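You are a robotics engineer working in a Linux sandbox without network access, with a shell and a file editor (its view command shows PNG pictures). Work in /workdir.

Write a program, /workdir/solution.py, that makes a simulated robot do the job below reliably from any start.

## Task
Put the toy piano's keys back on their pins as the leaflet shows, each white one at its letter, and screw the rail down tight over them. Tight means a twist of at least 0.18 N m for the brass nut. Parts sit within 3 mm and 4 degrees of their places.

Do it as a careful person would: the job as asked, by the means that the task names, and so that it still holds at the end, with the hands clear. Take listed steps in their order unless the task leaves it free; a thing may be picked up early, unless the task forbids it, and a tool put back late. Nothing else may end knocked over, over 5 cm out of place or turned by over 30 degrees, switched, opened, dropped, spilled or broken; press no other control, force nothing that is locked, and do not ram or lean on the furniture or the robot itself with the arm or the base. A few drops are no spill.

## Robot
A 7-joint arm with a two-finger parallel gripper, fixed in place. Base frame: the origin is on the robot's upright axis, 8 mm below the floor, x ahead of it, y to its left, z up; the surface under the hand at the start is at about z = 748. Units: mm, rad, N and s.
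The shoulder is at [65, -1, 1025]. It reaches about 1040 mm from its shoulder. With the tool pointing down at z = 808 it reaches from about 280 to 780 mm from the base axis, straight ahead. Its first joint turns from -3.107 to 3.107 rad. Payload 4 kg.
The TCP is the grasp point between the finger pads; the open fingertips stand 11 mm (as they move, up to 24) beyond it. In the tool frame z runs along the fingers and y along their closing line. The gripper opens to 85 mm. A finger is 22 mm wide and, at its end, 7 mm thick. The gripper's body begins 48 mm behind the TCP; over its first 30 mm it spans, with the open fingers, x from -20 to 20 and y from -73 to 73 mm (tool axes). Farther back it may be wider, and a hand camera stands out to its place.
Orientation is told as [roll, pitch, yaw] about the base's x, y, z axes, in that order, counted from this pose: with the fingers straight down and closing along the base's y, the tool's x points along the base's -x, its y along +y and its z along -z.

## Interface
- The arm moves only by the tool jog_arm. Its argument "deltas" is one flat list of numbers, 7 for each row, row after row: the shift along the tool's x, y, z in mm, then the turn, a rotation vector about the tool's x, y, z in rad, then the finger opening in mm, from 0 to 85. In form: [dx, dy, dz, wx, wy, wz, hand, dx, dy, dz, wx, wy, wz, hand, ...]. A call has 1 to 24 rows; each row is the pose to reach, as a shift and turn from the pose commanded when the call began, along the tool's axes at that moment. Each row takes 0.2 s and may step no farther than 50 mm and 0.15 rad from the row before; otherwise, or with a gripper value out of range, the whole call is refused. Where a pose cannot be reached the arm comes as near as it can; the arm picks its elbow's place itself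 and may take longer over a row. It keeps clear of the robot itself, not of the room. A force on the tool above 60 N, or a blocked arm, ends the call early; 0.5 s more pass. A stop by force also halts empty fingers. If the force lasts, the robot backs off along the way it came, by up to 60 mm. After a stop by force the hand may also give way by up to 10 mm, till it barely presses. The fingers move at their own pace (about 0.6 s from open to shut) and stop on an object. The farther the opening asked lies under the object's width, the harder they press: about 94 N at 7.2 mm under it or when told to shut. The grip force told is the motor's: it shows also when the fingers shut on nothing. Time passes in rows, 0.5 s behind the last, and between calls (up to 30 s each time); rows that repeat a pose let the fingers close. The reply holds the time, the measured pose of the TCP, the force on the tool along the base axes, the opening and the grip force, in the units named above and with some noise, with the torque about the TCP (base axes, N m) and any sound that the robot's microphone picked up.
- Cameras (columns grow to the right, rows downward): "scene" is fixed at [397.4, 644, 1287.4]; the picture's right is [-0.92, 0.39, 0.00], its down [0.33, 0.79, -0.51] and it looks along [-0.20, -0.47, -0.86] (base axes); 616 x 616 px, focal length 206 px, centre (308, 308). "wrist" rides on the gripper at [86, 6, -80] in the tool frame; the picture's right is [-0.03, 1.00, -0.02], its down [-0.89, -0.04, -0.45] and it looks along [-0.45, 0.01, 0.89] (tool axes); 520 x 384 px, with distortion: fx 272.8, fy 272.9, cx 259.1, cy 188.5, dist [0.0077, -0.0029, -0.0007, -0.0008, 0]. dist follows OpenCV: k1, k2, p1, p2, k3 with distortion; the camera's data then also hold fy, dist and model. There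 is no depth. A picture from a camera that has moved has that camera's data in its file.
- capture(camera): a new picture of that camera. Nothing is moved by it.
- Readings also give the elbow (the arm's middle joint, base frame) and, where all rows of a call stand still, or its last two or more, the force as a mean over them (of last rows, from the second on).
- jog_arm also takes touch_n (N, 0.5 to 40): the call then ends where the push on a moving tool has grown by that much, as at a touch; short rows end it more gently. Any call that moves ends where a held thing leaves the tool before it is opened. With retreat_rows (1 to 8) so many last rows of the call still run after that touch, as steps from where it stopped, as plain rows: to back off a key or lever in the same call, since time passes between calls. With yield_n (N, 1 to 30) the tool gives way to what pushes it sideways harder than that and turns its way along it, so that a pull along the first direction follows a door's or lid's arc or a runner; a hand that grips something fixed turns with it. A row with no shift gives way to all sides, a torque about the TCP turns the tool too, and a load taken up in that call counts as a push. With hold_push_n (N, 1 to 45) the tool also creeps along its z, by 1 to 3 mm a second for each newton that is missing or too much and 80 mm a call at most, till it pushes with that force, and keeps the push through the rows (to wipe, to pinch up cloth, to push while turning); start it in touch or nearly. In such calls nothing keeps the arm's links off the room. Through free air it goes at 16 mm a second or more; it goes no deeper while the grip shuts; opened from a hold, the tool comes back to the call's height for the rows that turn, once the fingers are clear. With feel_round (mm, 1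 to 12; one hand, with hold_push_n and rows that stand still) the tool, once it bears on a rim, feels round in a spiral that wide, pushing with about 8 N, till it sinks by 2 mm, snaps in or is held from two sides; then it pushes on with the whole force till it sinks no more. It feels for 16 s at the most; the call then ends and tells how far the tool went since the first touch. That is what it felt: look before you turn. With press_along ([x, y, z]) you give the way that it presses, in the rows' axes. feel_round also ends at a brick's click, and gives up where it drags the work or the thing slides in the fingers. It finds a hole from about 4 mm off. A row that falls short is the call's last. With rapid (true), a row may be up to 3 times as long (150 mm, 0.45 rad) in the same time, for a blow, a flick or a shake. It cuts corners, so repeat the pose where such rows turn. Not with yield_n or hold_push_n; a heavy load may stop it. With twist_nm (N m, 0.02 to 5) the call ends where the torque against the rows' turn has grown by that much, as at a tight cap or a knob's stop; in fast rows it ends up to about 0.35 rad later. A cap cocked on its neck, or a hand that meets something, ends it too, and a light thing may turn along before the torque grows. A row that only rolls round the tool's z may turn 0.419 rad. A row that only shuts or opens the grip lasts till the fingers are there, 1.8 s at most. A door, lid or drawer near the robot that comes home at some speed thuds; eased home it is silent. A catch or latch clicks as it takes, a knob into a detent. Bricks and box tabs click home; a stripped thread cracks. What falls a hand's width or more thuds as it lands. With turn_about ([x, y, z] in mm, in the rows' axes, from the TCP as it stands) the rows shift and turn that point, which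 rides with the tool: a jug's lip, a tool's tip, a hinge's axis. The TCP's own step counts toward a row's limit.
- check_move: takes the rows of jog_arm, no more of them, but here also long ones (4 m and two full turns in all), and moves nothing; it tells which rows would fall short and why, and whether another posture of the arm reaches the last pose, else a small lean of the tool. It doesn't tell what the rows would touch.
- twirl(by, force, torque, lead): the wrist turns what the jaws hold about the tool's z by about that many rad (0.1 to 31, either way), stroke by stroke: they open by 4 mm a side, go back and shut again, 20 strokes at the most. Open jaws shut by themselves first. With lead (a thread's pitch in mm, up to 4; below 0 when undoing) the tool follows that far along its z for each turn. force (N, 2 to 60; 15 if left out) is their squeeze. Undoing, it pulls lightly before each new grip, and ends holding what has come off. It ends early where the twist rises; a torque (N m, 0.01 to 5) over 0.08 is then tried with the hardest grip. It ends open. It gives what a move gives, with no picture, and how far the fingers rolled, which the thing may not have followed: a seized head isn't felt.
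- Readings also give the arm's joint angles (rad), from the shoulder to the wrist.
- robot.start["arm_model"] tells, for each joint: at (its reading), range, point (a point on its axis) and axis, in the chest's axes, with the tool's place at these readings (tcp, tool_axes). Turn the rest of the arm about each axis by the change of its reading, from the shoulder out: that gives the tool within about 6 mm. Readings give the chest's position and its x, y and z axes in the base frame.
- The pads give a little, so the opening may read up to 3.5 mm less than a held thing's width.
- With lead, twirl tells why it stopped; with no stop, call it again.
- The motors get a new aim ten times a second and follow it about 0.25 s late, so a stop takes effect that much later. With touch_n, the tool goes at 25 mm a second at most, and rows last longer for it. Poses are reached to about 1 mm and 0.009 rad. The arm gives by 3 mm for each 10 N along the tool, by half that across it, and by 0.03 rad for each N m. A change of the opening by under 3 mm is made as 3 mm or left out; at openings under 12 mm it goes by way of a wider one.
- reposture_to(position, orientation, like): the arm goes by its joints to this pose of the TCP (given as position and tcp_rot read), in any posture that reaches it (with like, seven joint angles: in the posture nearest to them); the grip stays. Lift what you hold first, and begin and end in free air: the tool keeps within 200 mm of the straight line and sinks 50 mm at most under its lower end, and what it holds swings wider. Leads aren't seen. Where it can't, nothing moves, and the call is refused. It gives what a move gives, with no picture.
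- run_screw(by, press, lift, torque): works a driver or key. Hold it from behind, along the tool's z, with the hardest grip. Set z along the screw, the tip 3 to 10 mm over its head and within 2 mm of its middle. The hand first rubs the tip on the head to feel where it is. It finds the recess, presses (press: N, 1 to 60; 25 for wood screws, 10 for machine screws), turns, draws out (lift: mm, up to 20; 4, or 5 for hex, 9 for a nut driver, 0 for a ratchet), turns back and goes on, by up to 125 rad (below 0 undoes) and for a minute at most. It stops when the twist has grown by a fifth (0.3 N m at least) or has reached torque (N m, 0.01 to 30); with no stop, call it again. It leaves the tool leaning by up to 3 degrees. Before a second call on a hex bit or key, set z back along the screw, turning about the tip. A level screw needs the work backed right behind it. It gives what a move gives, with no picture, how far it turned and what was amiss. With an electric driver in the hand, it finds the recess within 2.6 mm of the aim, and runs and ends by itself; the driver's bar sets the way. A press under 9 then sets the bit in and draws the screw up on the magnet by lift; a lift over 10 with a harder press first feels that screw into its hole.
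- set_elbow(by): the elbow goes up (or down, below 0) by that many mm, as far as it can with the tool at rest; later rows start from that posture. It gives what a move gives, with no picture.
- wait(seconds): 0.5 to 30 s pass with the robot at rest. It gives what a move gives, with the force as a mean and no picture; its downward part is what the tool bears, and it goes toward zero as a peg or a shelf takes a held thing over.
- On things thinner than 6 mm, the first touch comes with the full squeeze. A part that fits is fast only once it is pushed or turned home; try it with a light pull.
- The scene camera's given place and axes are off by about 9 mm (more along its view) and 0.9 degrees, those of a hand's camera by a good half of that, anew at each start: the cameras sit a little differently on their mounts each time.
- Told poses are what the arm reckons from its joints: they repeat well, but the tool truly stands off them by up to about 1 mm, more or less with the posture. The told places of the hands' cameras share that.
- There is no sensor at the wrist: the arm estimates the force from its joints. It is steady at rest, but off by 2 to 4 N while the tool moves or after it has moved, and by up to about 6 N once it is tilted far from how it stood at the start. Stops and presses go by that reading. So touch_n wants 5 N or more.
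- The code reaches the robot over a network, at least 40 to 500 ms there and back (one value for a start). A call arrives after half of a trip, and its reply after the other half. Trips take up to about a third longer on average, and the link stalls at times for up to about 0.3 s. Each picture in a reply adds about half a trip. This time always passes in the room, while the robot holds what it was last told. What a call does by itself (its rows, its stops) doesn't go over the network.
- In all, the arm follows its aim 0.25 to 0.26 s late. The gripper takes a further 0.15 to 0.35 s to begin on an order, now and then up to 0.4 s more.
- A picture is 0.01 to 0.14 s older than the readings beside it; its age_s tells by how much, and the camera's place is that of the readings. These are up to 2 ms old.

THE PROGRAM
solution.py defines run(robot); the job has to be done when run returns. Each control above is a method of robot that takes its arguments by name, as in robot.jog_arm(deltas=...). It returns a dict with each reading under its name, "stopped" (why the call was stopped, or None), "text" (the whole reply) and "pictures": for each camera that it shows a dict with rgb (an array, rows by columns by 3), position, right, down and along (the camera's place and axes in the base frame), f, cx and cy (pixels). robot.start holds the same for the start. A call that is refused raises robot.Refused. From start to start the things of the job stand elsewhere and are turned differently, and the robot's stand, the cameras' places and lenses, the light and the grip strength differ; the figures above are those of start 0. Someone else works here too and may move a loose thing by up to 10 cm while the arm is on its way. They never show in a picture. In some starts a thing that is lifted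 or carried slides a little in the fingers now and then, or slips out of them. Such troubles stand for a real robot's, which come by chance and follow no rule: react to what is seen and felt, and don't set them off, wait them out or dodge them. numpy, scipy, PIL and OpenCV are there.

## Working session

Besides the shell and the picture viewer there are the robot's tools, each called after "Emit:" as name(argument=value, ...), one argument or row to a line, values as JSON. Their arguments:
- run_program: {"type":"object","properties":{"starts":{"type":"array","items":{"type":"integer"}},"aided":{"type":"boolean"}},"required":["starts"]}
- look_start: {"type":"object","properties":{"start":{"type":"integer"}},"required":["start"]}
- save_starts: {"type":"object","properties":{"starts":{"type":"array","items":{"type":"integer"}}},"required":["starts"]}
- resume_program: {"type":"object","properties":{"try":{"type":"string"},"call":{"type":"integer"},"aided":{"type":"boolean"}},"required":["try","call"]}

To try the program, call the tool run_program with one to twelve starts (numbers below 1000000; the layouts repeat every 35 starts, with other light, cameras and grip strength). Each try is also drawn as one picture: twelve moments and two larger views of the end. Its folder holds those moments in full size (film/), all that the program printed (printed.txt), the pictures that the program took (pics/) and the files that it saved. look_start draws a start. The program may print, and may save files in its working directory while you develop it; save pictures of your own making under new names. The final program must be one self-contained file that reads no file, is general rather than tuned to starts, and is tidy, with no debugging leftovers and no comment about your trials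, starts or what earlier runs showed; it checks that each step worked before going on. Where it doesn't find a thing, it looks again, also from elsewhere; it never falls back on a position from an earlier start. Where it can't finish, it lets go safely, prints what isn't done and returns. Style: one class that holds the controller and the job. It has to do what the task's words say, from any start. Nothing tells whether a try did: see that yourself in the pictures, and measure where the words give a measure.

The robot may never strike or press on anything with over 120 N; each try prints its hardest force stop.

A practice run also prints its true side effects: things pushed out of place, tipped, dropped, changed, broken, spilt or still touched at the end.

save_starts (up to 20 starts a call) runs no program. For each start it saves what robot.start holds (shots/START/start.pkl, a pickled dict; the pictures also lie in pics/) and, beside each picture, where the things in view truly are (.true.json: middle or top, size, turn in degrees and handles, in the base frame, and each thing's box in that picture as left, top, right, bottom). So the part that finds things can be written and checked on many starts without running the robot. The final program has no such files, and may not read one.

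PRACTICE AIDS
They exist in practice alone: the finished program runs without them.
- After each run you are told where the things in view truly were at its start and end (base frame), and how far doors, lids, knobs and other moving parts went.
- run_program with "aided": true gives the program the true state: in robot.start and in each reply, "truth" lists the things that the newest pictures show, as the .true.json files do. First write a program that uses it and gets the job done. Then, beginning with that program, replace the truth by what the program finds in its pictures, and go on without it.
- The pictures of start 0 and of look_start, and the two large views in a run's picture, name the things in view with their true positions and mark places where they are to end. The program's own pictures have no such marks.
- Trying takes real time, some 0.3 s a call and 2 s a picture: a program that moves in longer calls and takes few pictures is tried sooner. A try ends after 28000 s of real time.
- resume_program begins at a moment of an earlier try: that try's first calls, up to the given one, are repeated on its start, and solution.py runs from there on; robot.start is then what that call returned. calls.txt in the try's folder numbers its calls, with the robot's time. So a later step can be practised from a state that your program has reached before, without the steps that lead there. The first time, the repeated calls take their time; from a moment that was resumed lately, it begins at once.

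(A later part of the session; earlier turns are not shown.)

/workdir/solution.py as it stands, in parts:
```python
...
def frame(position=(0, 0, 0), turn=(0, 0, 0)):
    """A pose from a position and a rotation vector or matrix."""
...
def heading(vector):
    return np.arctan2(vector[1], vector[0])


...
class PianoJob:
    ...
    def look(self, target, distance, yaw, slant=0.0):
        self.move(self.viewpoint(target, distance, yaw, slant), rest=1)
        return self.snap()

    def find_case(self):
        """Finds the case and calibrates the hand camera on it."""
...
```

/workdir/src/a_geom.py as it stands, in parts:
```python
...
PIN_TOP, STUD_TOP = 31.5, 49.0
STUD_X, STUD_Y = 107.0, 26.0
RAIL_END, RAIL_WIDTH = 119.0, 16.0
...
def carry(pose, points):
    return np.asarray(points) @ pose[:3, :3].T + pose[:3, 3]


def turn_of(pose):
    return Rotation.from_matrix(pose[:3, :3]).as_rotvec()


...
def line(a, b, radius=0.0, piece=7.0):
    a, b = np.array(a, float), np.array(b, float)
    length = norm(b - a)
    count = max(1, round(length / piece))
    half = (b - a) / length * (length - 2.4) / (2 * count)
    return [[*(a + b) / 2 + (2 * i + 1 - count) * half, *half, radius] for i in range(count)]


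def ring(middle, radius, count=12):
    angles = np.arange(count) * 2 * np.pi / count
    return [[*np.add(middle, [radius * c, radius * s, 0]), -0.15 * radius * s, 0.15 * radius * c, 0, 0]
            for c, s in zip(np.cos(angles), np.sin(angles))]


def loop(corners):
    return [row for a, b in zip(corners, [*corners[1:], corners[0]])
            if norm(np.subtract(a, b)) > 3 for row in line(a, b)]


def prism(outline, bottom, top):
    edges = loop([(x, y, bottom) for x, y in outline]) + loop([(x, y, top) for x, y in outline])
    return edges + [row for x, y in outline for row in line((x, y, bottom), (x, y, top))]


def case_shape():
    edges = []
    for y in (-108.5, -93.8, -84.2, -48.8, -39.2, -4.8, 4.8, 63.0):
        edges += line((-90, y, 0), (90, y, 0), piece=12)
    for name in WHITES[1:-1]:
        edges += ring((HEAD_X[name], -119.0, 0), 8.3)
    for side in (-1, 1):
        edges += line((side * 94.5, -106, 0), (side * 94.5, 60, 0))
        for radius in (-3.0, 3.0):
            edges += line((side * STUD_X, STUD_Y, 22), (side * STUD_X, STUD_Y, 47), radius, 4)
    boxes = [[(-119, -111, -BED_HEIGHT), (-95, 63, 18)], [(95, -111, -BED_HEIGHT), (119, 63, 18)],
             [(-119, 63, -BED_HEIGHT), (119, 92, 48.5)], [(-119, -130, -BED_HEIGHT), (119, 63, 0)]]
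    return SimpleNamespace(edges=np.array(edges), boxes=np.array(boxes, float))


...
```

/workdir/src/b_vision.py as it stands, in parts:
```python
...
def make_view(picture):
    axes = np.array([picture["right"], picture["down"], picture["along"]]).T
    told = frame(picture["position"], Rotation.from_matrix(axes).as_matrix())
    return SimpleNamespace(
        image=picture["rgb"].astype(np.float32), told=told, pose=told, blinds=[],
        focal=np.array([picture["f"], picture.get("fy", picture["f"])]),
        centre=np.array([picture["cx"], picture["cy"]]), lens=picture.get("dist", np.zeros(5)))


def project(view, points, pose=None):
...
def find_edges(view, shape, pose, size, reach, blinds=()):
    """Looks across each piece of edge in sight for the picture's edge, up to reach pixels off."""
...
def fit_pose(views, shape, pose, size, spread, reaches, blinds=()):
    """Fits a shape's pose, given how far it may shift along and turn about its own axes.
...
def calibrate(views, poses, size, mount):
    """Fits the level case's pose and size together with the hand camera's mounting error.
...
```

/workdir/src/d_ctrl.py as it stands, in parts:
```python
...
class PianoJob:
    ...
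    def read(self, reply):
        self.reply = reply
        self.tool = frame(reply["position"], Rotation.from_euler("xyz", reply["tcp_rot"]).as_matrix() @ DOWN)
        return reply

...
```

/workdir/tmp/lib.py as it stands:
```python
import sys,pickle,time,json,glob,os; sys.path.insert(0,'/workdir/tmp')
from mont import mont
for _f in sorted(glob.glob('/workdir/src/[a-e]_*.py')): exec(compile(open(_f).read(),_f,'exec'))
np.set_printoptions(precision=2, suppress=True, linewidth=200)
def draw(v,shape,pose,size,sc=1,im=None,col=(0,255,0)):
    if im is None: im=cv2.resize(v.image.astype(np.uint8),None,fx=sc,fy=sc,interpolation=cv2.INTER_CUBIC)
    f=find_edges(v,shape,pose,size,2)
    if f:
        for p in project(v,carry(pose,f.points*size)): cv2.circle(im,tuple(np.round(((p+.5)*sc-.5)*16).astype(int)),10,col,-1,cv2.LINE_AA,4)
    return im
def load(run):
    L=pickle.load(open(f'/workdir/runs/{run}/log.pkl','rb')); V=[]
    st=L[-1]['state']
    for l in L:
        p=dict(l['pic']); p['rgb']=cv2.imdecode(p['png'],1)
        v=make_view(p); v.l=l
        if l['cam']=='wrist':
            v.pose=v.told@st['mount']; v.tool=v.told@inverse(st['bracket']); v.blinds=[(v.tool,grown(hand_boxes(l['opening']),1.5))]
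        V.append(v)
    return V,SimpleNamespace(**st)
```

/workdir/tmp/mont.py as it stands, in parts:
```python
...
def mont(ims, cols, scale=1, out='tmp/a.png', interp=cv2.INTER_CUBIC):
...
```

```bash
cd /workdir && cat > tmp/t1.py <<'E'
exec(open('tmp/lib.py').read())
V,st=load('007_start1')
mont([V[i].image.astype(np.uint8) for i in (8,9,10,11,12,13)],2,1.5)
print(V[8].l['truth'])
print(st.bracket)
S=pickle.load(open('shots/1/start.pkl','rb')); print(S['arm_model'])
E
python3 tmp/t1.py; cat tmp/mont.py; ls runs
```

```text
[{'name': 'white piano key', 'centre': [670.0, 242.0, 762.0], 'size': [22.0, 139.0, 18.0], 'yaw': 122.0, 'tilt': 0, 'foot_top_z': [753.0, 771.0]}, {'name': 'black piano key', 'centre': [189.0, 407.0, 767.0], 'size': [12.0, 94.0, 28.0], 'yaw': 10.0, 'tilt': 0, 'foot_top_z': [753.0, 781.0]}, {'name': 'white piano key', 'centre': [558.0, 272.0, 762.0], 'size': [22.0, 139.0, 18.0], 'yaw': -51.0, 'tilt': 0, 'foot_top_z': [753.0, 771.0]}, {'name': 'black piano key', 'centre': [117.0, 421.0, 767.0], 'size': [12.0, 94.0, 28.0], 'yaw': 133.0, 'tilt': 0, 'foot_top_z': [753.0, 781.0]}, {'name': 'white piano key', 'centre': [599.0, 230.0, 762.0], 'size': [22.0, 139.0, 18.0], 'yaw': 127.0, 'tilt': 0, 'foot_top_z': [753.0, 771.0]}, {'name': 'white piano key', 'centre': [185.0, 569.0, 762.0], 'size': [22.0, 139.0, 18.0], 'yaw': 157.0, 'tilt': 0, 'foot_top_z': [753.0, 771.0]}, {'name': 'black piano key', 'centre': [60.0, 470.0, 767.0], 'size': [12.0, 94.0, 28.0], 'yaw': -166.0, 'tilt': 0, 'foot_top_z': [753.0, 781.0]}, {'name': 'white piano key', 'centre': [233.0, 562.0, 762.0], 'size': [22.0, 139.0, 18.0], 'yaw': 161.0, 'tilt': 0, 'foot_top_z': [753.0, 771.0]}, {'name': 'black piano key', 'centre': [419.0, 187.0, 767.0], 'size': [12.0, 94.0, 28.0], 'yaw': -54.0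, 'tilt': 0, 'foot_top_z': [753.0, 781.0]}, {'name': 'white piano key', 'centre': [527.0, 303.0, 762.0], 'size': [22.0, 139.0, 18.0], 'yaw': -49.0, 'tilt': 0, 'foot_top_z': [753.0, 771.0]}, {'name': 'black piano key', 'centre': [465.0, 139.0, 767.0], 'size': [12.0, 94.0, 28.0], 'yaw': 93.0, 'tilt': 0, 'foot_top_z': [753.0, 781.0]}, {'name': 'white piano key', 'centre': [131.0, 622.0, 762.0], 'size': [22.0, 139.0, 18.0], 'yaw': 158.0, 'tilt': 0, 'foot_top_z': [753.0, 771.0]}, {'name': 'white piano key', 'centre': [266.0, 512.0, 762.0], 'size': [22.0, 139.0, 18.0], 'yaw': -40.0, 'tilt': 0, 'foot_top_z': [753.0, 771.0]}, {'name': 'stop rail', 'centre': [260.0, 247.0, 762.0], 'size': [233.0, 16.0, 18.0], 'yaw': 146.0, 'tilt': 0, 'foot_top_z': [753.0, 771.0]}, {'name': 'brass nut', 'centre': [735.0, 234.0, 751.0], 'size': [25.0, 24.0, 15.0], 'yaw': 58.0, 'tilt': 0, 'foot_top_z': [744.0, 759.0]}, {'name': 'brass nut', 'centre': [666.0, 104.0, 751.0], 'size': [25.0, 24.0, 15.0], 'yaw': -106.0, 'tilt': 0, 'foot_top_z': [744.0, 759.0]}]
[[ -0.09  -0.91  -0.41  79.3 ]
 [  1.    -0.09  -0.02   4.  ]
 [ -0.02  -0.41   0.91 -76.2 ]
 [  0.     0.     0.     1.  ]]
{'at': [0.30613, 0.40666, -0.37123, 1.37165, 0.14643, 1.39068, 2.46598], 'range': [[-3.05433, 3.05433], [-2.19911, 2.19911], [-3.05433, 3.05433], [0.03491, 2.53073], [-3.05433, 3.05433], [-2.04204, 2.04204], [-3.05433, 3.05433]], 'point': [[60.0, 0.0, -128.4], [61.6, -5.1, 0.0], [142.9, 13.9, 193.2], [218.4, 44.0, 387.4], [374.6, 177.3, 350.8], [455.7, 242.6, 331.8], [455.6, 242.7, 164.4]], 'axis': [[0.0, 0.0, 1.0], [-0.3013, 0.9535, 0.0], [-0.3772, -0.1192, -0.9184], [-0.5985, 0.7881, 0.1435], [-0.7674, -0.6155, 0.1796], [-0.6257, 0.7801, 0.0], [0.0004, 0.0003, 1.0]], 'slides': [False, False, False, False, False, False, False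], 'tcp': [455.5, 242.7, 22.3], 'tool_axes': [[-1.0, -0.0003, 0.0004], [-0.0003, 1.0, -0.0003], [-0.0004, -0.0003, -1.0]]}
import pickle, sys, numpy as np, cv2
def mont(ims, cols, scale=1, out='tmp/a.png', interp=cv2.INTER_CUBIC):
    ims=[cv2.resize(np.ascontiguousarray(m),None,fx=scale,fy=scale,interpolation=interp if scale>=1 else cv2.INTER_AREA) for m in ims]
    h=max(m.shape[0] for m in ims); w=max(m.shape[1] for m in ims)
    rows=-(-len(ims)//cols)
    W=np.zeros((rows*h,cols*w,3),np.uint8)
    for i,m in enumerate(ims):
        if m.ndim==2: m=np.dstack([m]*3)
        W[h*(i//cols):h*(i//cols)+m.shape[0],w*(i%cols):w*(i%cols)+m.shape[1]]=m
    cv2.imwrite(out,W[...,::-1])
if __name__=='__main__':
    L=pickle.load(open(sys.argv[1]+'/log.pkl','rb'))
    idx=[int(x) for x in sys.argv[2].split(',')]
    mont([L[i]['pic']['rgb'] for i in idx],int(sys.argv[3]),float(sys.argv[4]),sys.argv[5] if len(sys.argv)>5 else 'tmp/a.png')
003_start0
004_start0
004_start32
005_start1
005_start32
005_start6
006_start6
007_start1
007_start11
007_start14
007_start16
007_start21
007_start24
007_start32
007_start33
007_start4
007_start6
007_start8
007_start9
```

View /workdir/tmp/a.png

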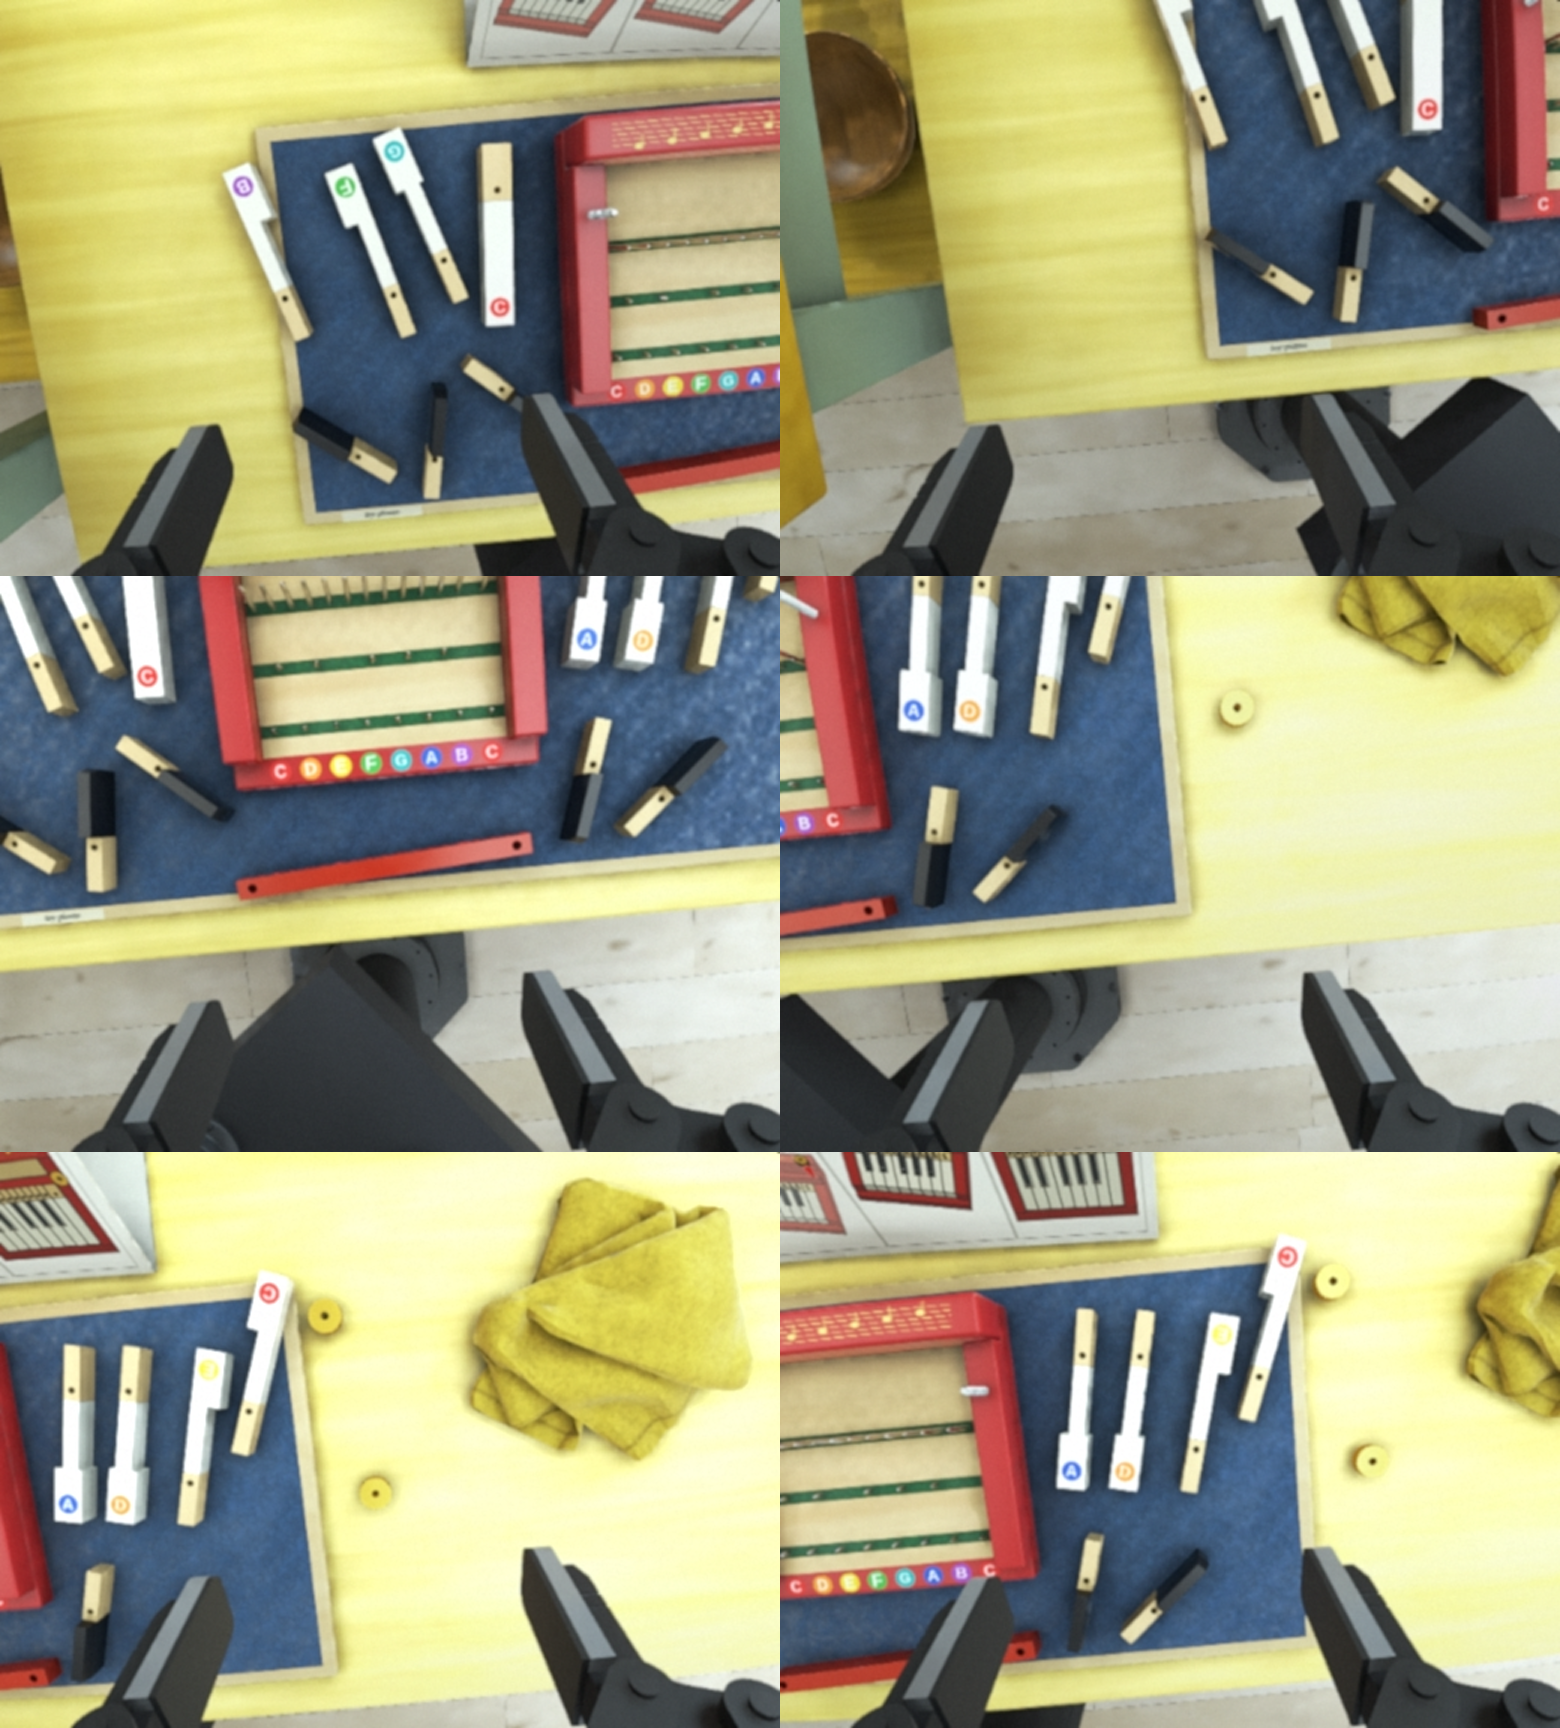

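```bash
cd /workdir && cat > src/exp3.py <<'E'
def truth_pose(s, t, kind):
    yaw = np.radians(t['yaw']); c = np.array(t['centre'], float)
    off = dict(white=36, black=13.5, rail=0, nut=0)[kind] * s.size
    p = frame((c[0], c[1], t['foot_top_z'][0]), yaw * Z) @ frame((0, off, 0))
    return p
def experiment(s):
    s.find_case()
    T = s.robot.start['truth']
    print([t['name'] for t in T])
    T = [t for t in T if t['name'] in ('white piano key', 'black piano key', 'stop rail', 'brass nut')]
    for i in (8, 15, 2):
        t = T[i]; c = np.array(t['centre'], float)
        for d, side, slant in ((150, 0, 0.5), (170, 1.5, 0.7), (170, -1.5, 0.7), (170, 0, 0)):
            s.look(c, d, heading(c) + side, slant)
E
cat src/[a-e]_*.py src/z_debug.py src/exp3.py > solution.py
```

```text
(no output)
```

Emit:
run_program(
  starts=[1],
  aided=true,
)

```text
start 1: the program ran to its end; ended at 81 s after 38 calls; force stops 0; side effects: none; picture: runs/008_start1/film.png
truly, at the start (base frame, mm): white piano key middle [670.0, 242.0, 762.0], turned 122.0 degrees; black piano key middle [189.0, 407.0, 767.0], turned 10.0 degrees; white piano key middle [558.0, 272.0, 762.0], turned -51.0 degrees; black piano key middle [117.0, 421.0, 767.0], turned 133.0 degrees; white piano key middle [599.0, 230.0, 762.0], turned 127.0 degrees; white piano key middle [185.0, 569.0, 762.0], turned 157.0 degrees; black piano key middle [60.0, 470.0, 767.0], turned -166.0 degrees; white piano key middle [233.0, 562.0, 762.0], turned 161.0 degrees; black piano key middle [419.0, 187.0, 767.0], turned -54.0 degrees; white piano key middle [527.0, 303.0, 762.0], turned -49.0 degrees; black piano key middle [465.0, 139.0, 767.0], turned 93.0 degrees; white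 piano key middle [131.0, 622.0, 762.0], turned 158.0 degrees; white piano key middle [266.0, 512.0, 762.0], turned -40.0 degrees; stop rail middle [260.0, 247.0, 762.0], turned 146.0 degrees; brass nut middle [735.0, 234.0, 751.0], turned 58.0 degrees; brass nut middle [666.0, 104.0, 751.0], turned -106.0 degrees
truly, at the end (base frame, mm): white piano key middle [670.0, 242.0, 762.0], turned 122.0 degrees; black piano key middle [189.0, 407.0, 767.0], turned 10.0 degrees; white piano key middle [558.0, 272.0, 762.0], turned -51.0 degrees; black piano key middle [117.0, 421.0, 767.0], turned 133.0 degrees; white piano key middle [599.0, 230.0, 762.0], turned 127.0 degrees; white piano key middle [185.0, 569.0, 762.0], turned 157.0 degrees; black piano key middle [60.0, 470.0, 767.0], turned -166.0 degrees; white piano key middle [233.0, 562.0, 762.0], turned 161.0 degrees; black piano key middle [419.0, 187.0, 767.0], turned -54.0 degrees; white piano key middle [527.0, 303.0, 762.0], turned -49.0 degrees; black piano key middle [465.0, 139.0, 767.0], turned 93.0 degrees; white piano key middle [131.0, 622.0, 762.0], turned 158.0 degrees; white piano key middle [266.0, 512.0, 762.0], turned -40.0 degrees; stop rail middle [260.0, 247.0, 762.0], turned 146.0 degrees; brass nut middle [735.0, 234.0, 751.0], turned 58.0 degrees; toy piano case middle [377.0, 382.0, 787.0], turned -38.0 degrees
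calib 6 0.9453227931488801 0.9802007062544972 [388.3  396.81 770.34] [  4.33  -5.63 -10.22] [-13.06  14.5   -1.36]
['white piano key', 'black piano key', 'white piano key', 'black piano key', 'white piano key', 'white piano key', 'black piano key', 'white piano key', 'black piano key', 'white piano key', 'black piano key', 'white piano key', 'white piano key', 'stop rail', 'brass nut', 'brass nut']
real 59 cpu 4 pics 20
```

```bash
cd /workdir && cat > tmp/t1.py <<'E'
exec(open('tmp/lib.py').read())
V,st=load('008_start1')
mont([v.image[50:270,130:390].astype(np.uint8) for v in V[8:]],4,1.9)
E
python3 tmp/t1.py
```

```text
(no output)
```

View /workdir/tmp/a.png

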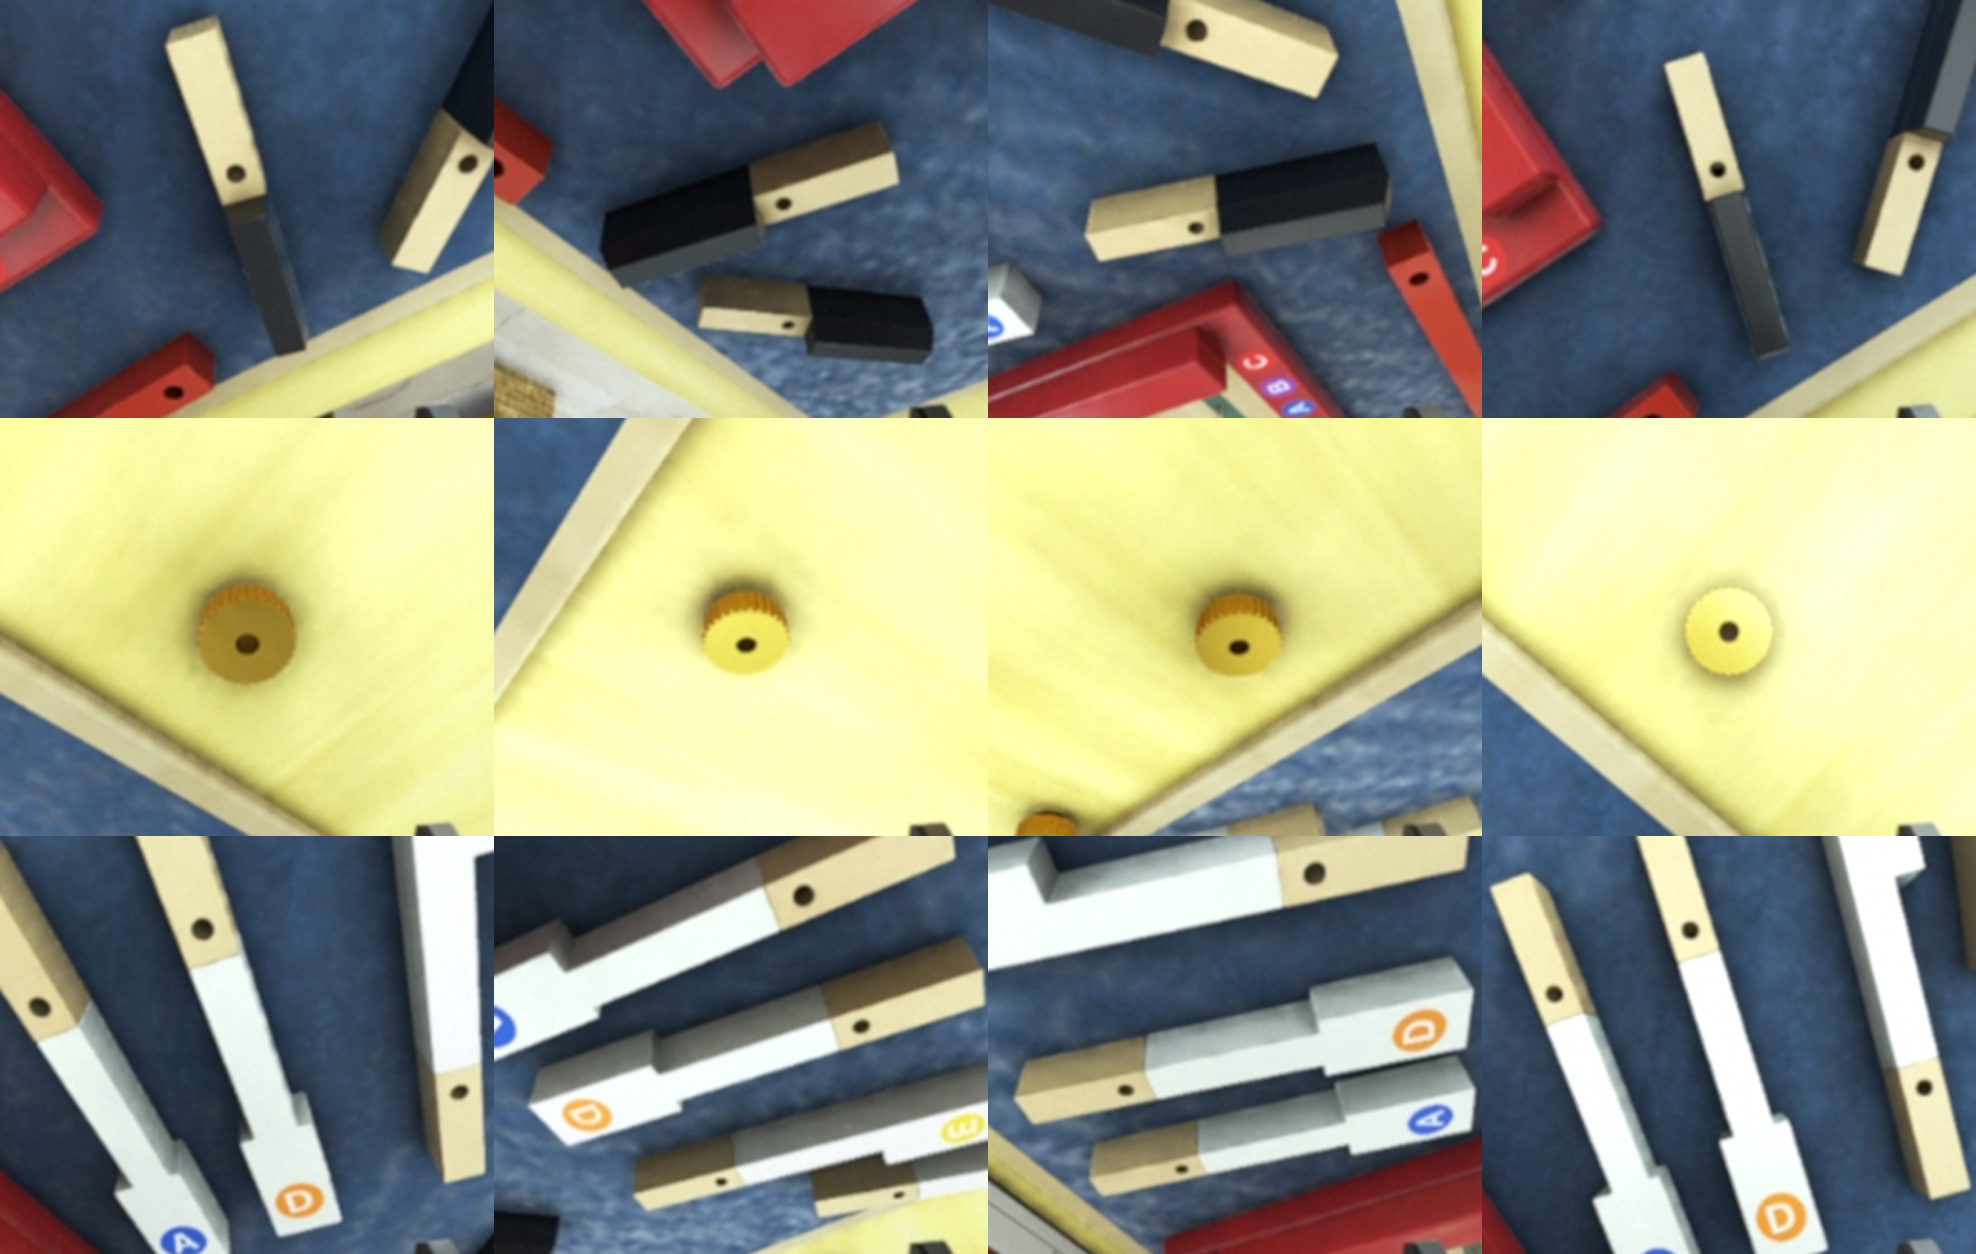

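```bash
cd /workdir && python3 - <<'E'
import re
p='src/a_geom.py'; s=open(p).read()
s=s.replace("(-108.5, -93.8, -84.2, -48.8, -39.2, -4.8, 4.8, 63.0)","(-108.2, -93.9, -84.1, -48.9, -39.1, -4.9, 4.9, 62.6)")
s=s.replace("-119.0, 0), 8.3","-119.2, 0), 8.3").replace("side * 94.5","side * 94.0").replace("107.0, 26.0","107.0, 25.8")
open(p,'w').write(s)
p='src/b_vision.py'; s=open(p).read()
s=s.replace('picture["cy"]]), lens','picture["cy"]]) - 0.5, lens')
open(p,'w').write(s)
E
cat >> tmp/lib.py <<'E'
def recal(V,st):
    vs=V[2:8]
    poses=[fit_pose([v],case_shape(),st.case,st.size,(3,3,3,.02,.02,.02),(3,2,1.5))[0] for v in vs]
    st.case,st.size,st.mount,sh=calibrate(vs,poses,st.size,st.mount)
    for v in V:
        if v.l['cam']=='wrist': v.pose=v.told@st.mount
    return sh
PN=('white piano key', 'black piano key', 'stop rail', 'brass nut')
def tpose(t,size):
    off={'w':36,'bl':13.5}.get(t['name'][:1] if t['name'][0]=='w' else t['name'][:2],0)*size
    return frame((*t['centre'][:2],t['foot_top_z'][0]),np.radians(t['yaw'])*Z)@frame((0,off,0))
E
cat > tmp/t1.py <<'E'
exec(open('tmp/lib.py').read())
V,st=load('008_start1')
print(recal(V,st),st.size,st.case[:3,3],st.mount[:3,3],turn_of(st.mount)*1000)
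ims=[]
for v in V[8:12]:
    im=v.image[70:250,150:370]
    ims.append((255*(im/255)**0.5).astype(np.uint8))
mont(ims,2,4)
E
python3 tmp/t1.py
```

```text
0.9571805006587615 0.9810048154901727 [388.31 396.93 770.52] [  4.35  -5.51 -10.11] [-11.01  12.59   0.02]
```

View /workdir/tmp/a.png

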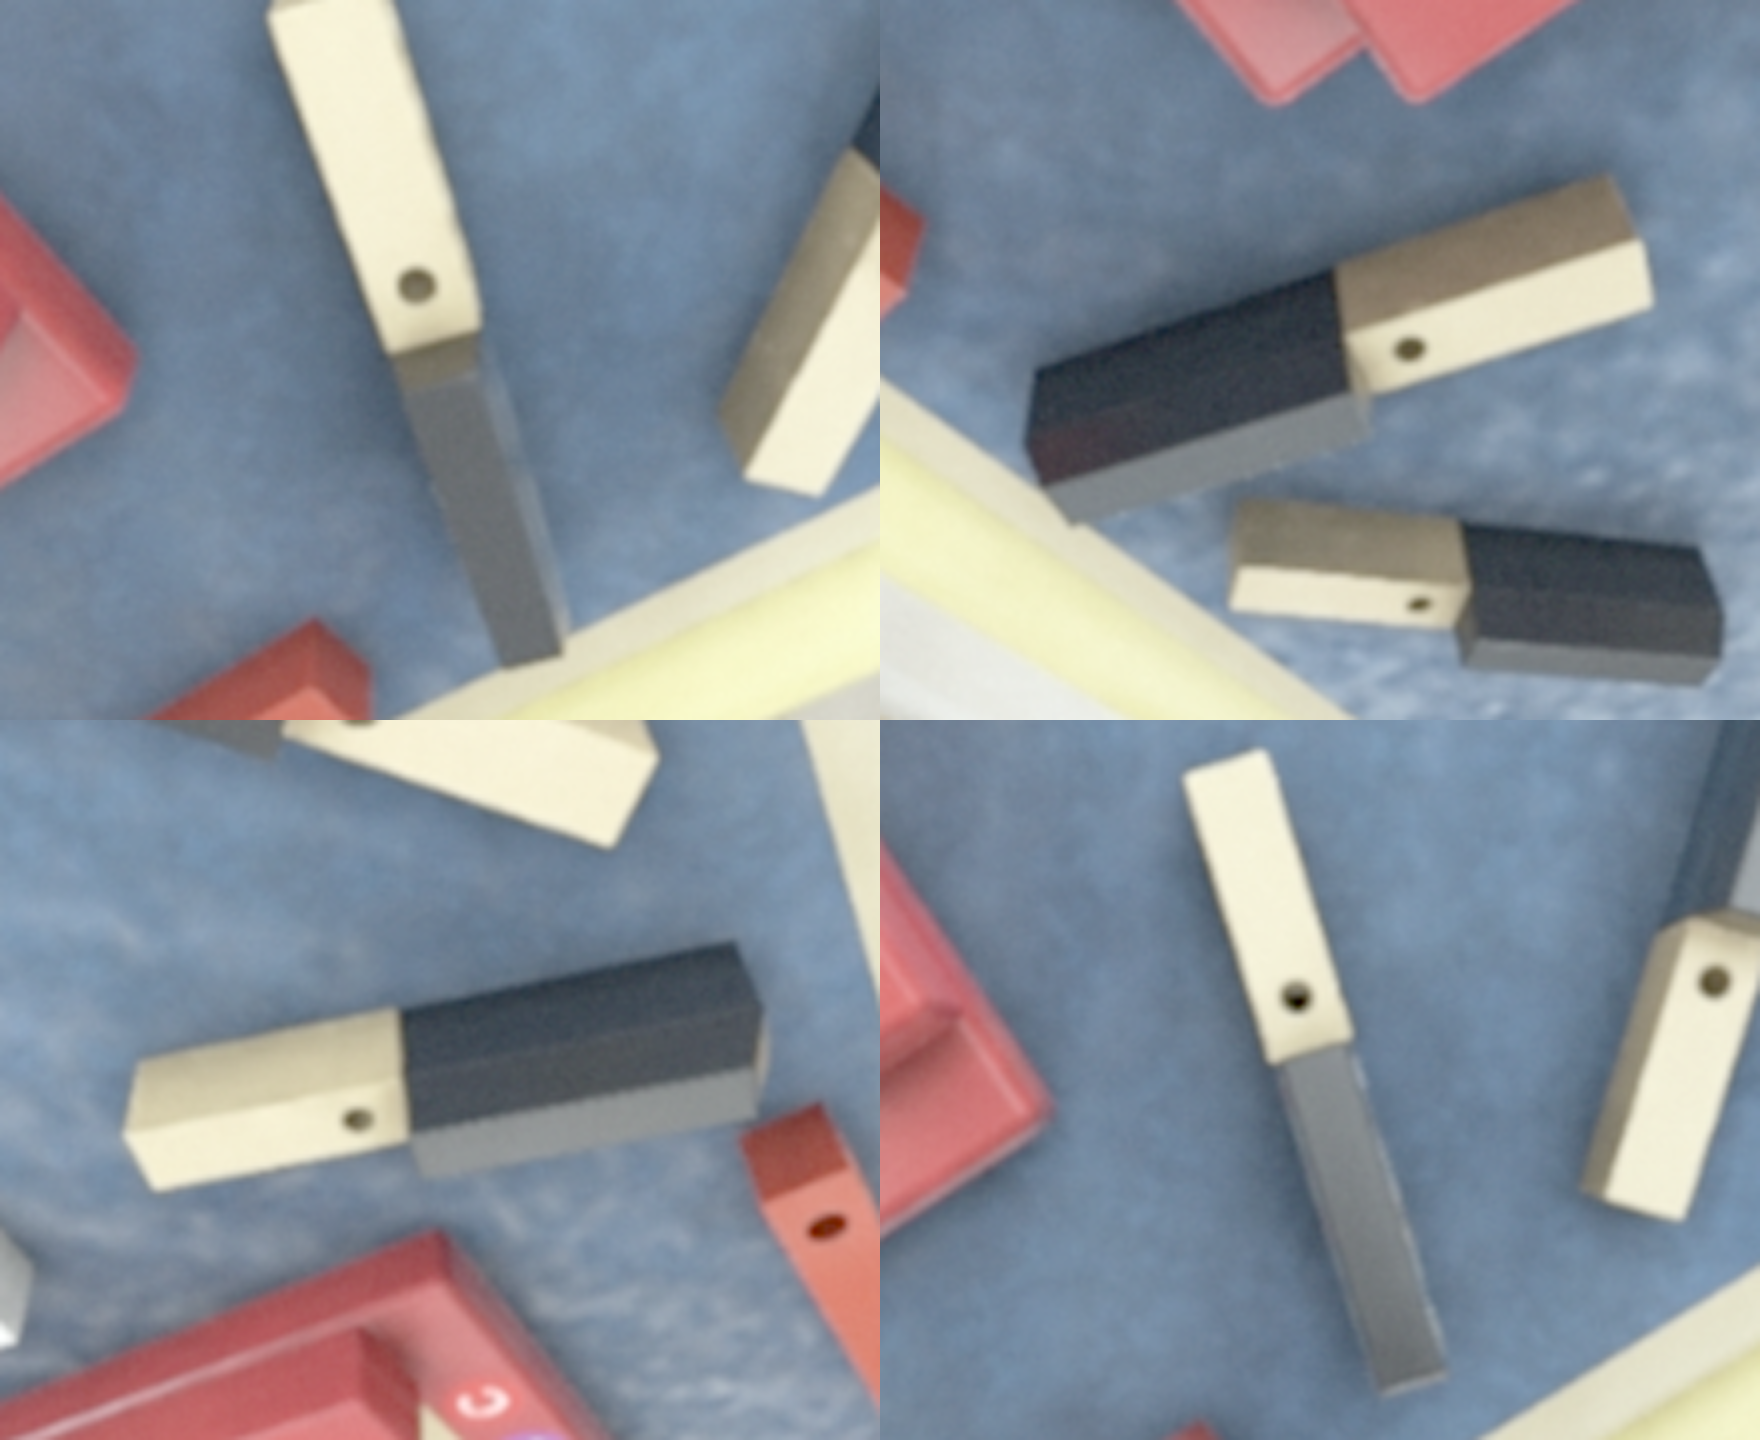

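```bash
cd /workdir && cat > tmp/t1.py <<'E'
exec(open('tmp/lib.py').read())
V,st=load('008_start1')
recal(V,st)
T=[t for t in V[8].l['truth'] if t['name'] in PN]
def rect(h,a,b): return [(-h,a),(h,a),(h,b),(-h,b)]
def seam(h,y,H): return line((-h,y,H),(h,y,H))+line((-h,y,0),(-h,y,H))+line((h,y,0),(h,y,H))
def sharp(p):
    h,tail,front,sm,H,top,th,ta,tb,r=p
    e=prism(rect(h,front,tail),0,H)+seam(h,sm,H)+loop([(x,y,top) for x,y in rect(th,ta,tb)])+ring((0,0,H),r,8)
    return SimpleNamespace(edges=np.array(e),boxes=np.array([[(-h,front,0),(h,tail,H)],[(-th,ta,0),(th,tb,top)]]))
def white(p):
    h,tail,front,sm,H,sh,hw,r,ly,lr=p
    e=prism([(-h,tail),(h,tail),(h,sh),(hw,sh),(hw,front),(-hw,front),(-hw,sh),(-h,sh)],0,H)+seam(h,sm,H)+ring((0,0,H),r,8)+ring((0,ly,H),lr)
    return SimpleNamespace(edges=np.array(e),boxes=np.array([[(-h,front,0),(h,tail,H)],[(-hw,front,0),(hw,sh,H)]]))
def nut(p):
    R,H,r,R0=p
    e=ring((0,0,H),R,16)+ring((0,0,0),R0,16)+ring((0,0,H),r,8)
    return SimpleNamespace(edges=np.array(e),boxes=np.array([[(-R*np.cos(a),-R*np.sin(a),0),(R*np.cos(a),R*np.sin(a),H)] for a in (.26,.6,.97,1.31)]))
def fit(fn,p,views,pose):
    p=np.array(p,float); s=st.size
    for it in range(3):
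        sh=fn(p)
        pose,share=fit_pose(views,sh,pose,s,(3,3,3,.001,.001,.05),(3,2,1.5))
        F=[find_edges(v,sh,fit_pose([v],sh,pose,s,(1,1,1,.001,.001,.005),(2,1.5))[0],s,1.5) for v in views]
        D=np.array([(fn(p+d).edges[:,:3]-sh.edges[:,:3])/1e-4 for d in np.eye(len(p))*1e-4])
        n=len(p)
        def res(x):
            P=sh.edges[:,:3]+np.tensordot(x[:n],D,1); q=pose@frame(x[n:n+3],x[n+3]*Z); o=[]
            for i,f in enumerate(F):
                d=x[n+4+3*i:n+7+3*i]
                o.append(((project(f.view,carry(q,P[f.index]*s)+d)-f.pixels)*f.normals).sum(-1)*f.weight); o.append(d*.5)
            return np.concatenate(o+[x[:n+4]*.05])
        r=least_squares(res,np.zeros(n+4+3*len(F)),loss='cauchy',f_scale=.4)
        p=p+r.x[:n]
    print(fn.__name__,p,share,pose[:3,3],np.median(abs(r.fun)),r.x[n+4:])
fit(sharp,[6,35,-62,-8,18,29,4.6,-60,-9,2.3],V[8:12],tpose(T[8],st.size)); print(tpose(T[8],st.size)[:3,3])
fit(sharp,[6,35,-62,-8,18,29,4.6,-60,-9,2.3],V[8:12],tpose(T[10],st.size))
fit(white,[6.5,35,-107,-9,18,-63,11.25,2.3,-92,7.8],V[16:20],tpose(T[2],st.size)); print(tpose(T[2],st.size)[:3,3])
fit(nut,[13,15,3,13],V[12:16],tpose(T[15],st.size)); print(tpose(T[15],st.size)[:3,3])
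E
python3 tmp/t1.py
```

```text
sharp [  6.31  35.05 -60.86  -8.01  17.1   27.82   4.72 -58.57  -8.43   2.35] 0.8868613138686131 [429.84 195.4  753.46] 0.12526561399657454 [-0.16 -0.13 -0.14 -0.09 -0.03  0.05  0.07 -0.15  0.2   0.18  0.36 -0.1 ]
[429.71 194.78 753.  ]
sharp [  6.19  35.02 -60.81  -8.34  17.14  27.89   4.67 -60.82  -8.09   2.44] 0.8905660377358491 [451.92 138.75 753.3 ] 0.10294716663291224 [-0.03  0.07  0.03 -0.03 -0.26 -0.41  0.18 -0.1   0.22 -0.11  0.29  0.09]
white [   6.59   35.01 -107.     -8.27   17.47  -62.85   11.34    2.38  -92.27    7.77] 0.9578947368421052 [585.92 294.85 753.24] 0.11042917978696043 [ 0.25 -0.12  0.22  0.01 -0.1  -0.24  0.11  0.13 -0.12 -0.46  0.1   0.14]
[585.45 294.23 753.  ]
nut [13.6  13.7   3.13 14.77] 0.9071428571428571 [666.16 104.75 744.85] 0.11103354422560527 [ 0.34 -0.11  0.22 -0.   -0.1   0.01 -0.08  0.08 -0.28 -0.21  0.13  0.03]
[666. 104. 744.]
```

```bash
cd /workdir && cat > tmp/t2.py <<'E'
import json,glob,numpy as np,collections
D=collections.defaultdict(list)
for s in range(35):
    T=[]
    for f in glob.glob(f'shots/{s}/pics/*scene*.true.json'):
        j=json.load(open(f)); T=j if isinstance(j,list) else j.get('things',j)
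    r=[t for t in T if t['name']=='stop rail']
    if not r: continue
    sc=max(r[0]['size'])/238
    for t in T: D[t['name']].append(np.array(t['size'])/sc)
for k,v in D.items(): print(k,len(v),np.mean(v,0).round(2),np.std(v,0).round(2))
E
python3 tmp/t2.py
```

```text
white piano key 280 [ 22.33 142.06  17.96] [0.28 0.35 0.3 ]
black piano key 175 [12.32 96.54 28.98] [0.29 0.31 0.31]
stop rail 35 [238.    16.    17.96] [0.   0.32 0.3 ]
brass nut 70 [26.01 24.73 14.99] [0.32 0.32 0.33]
```

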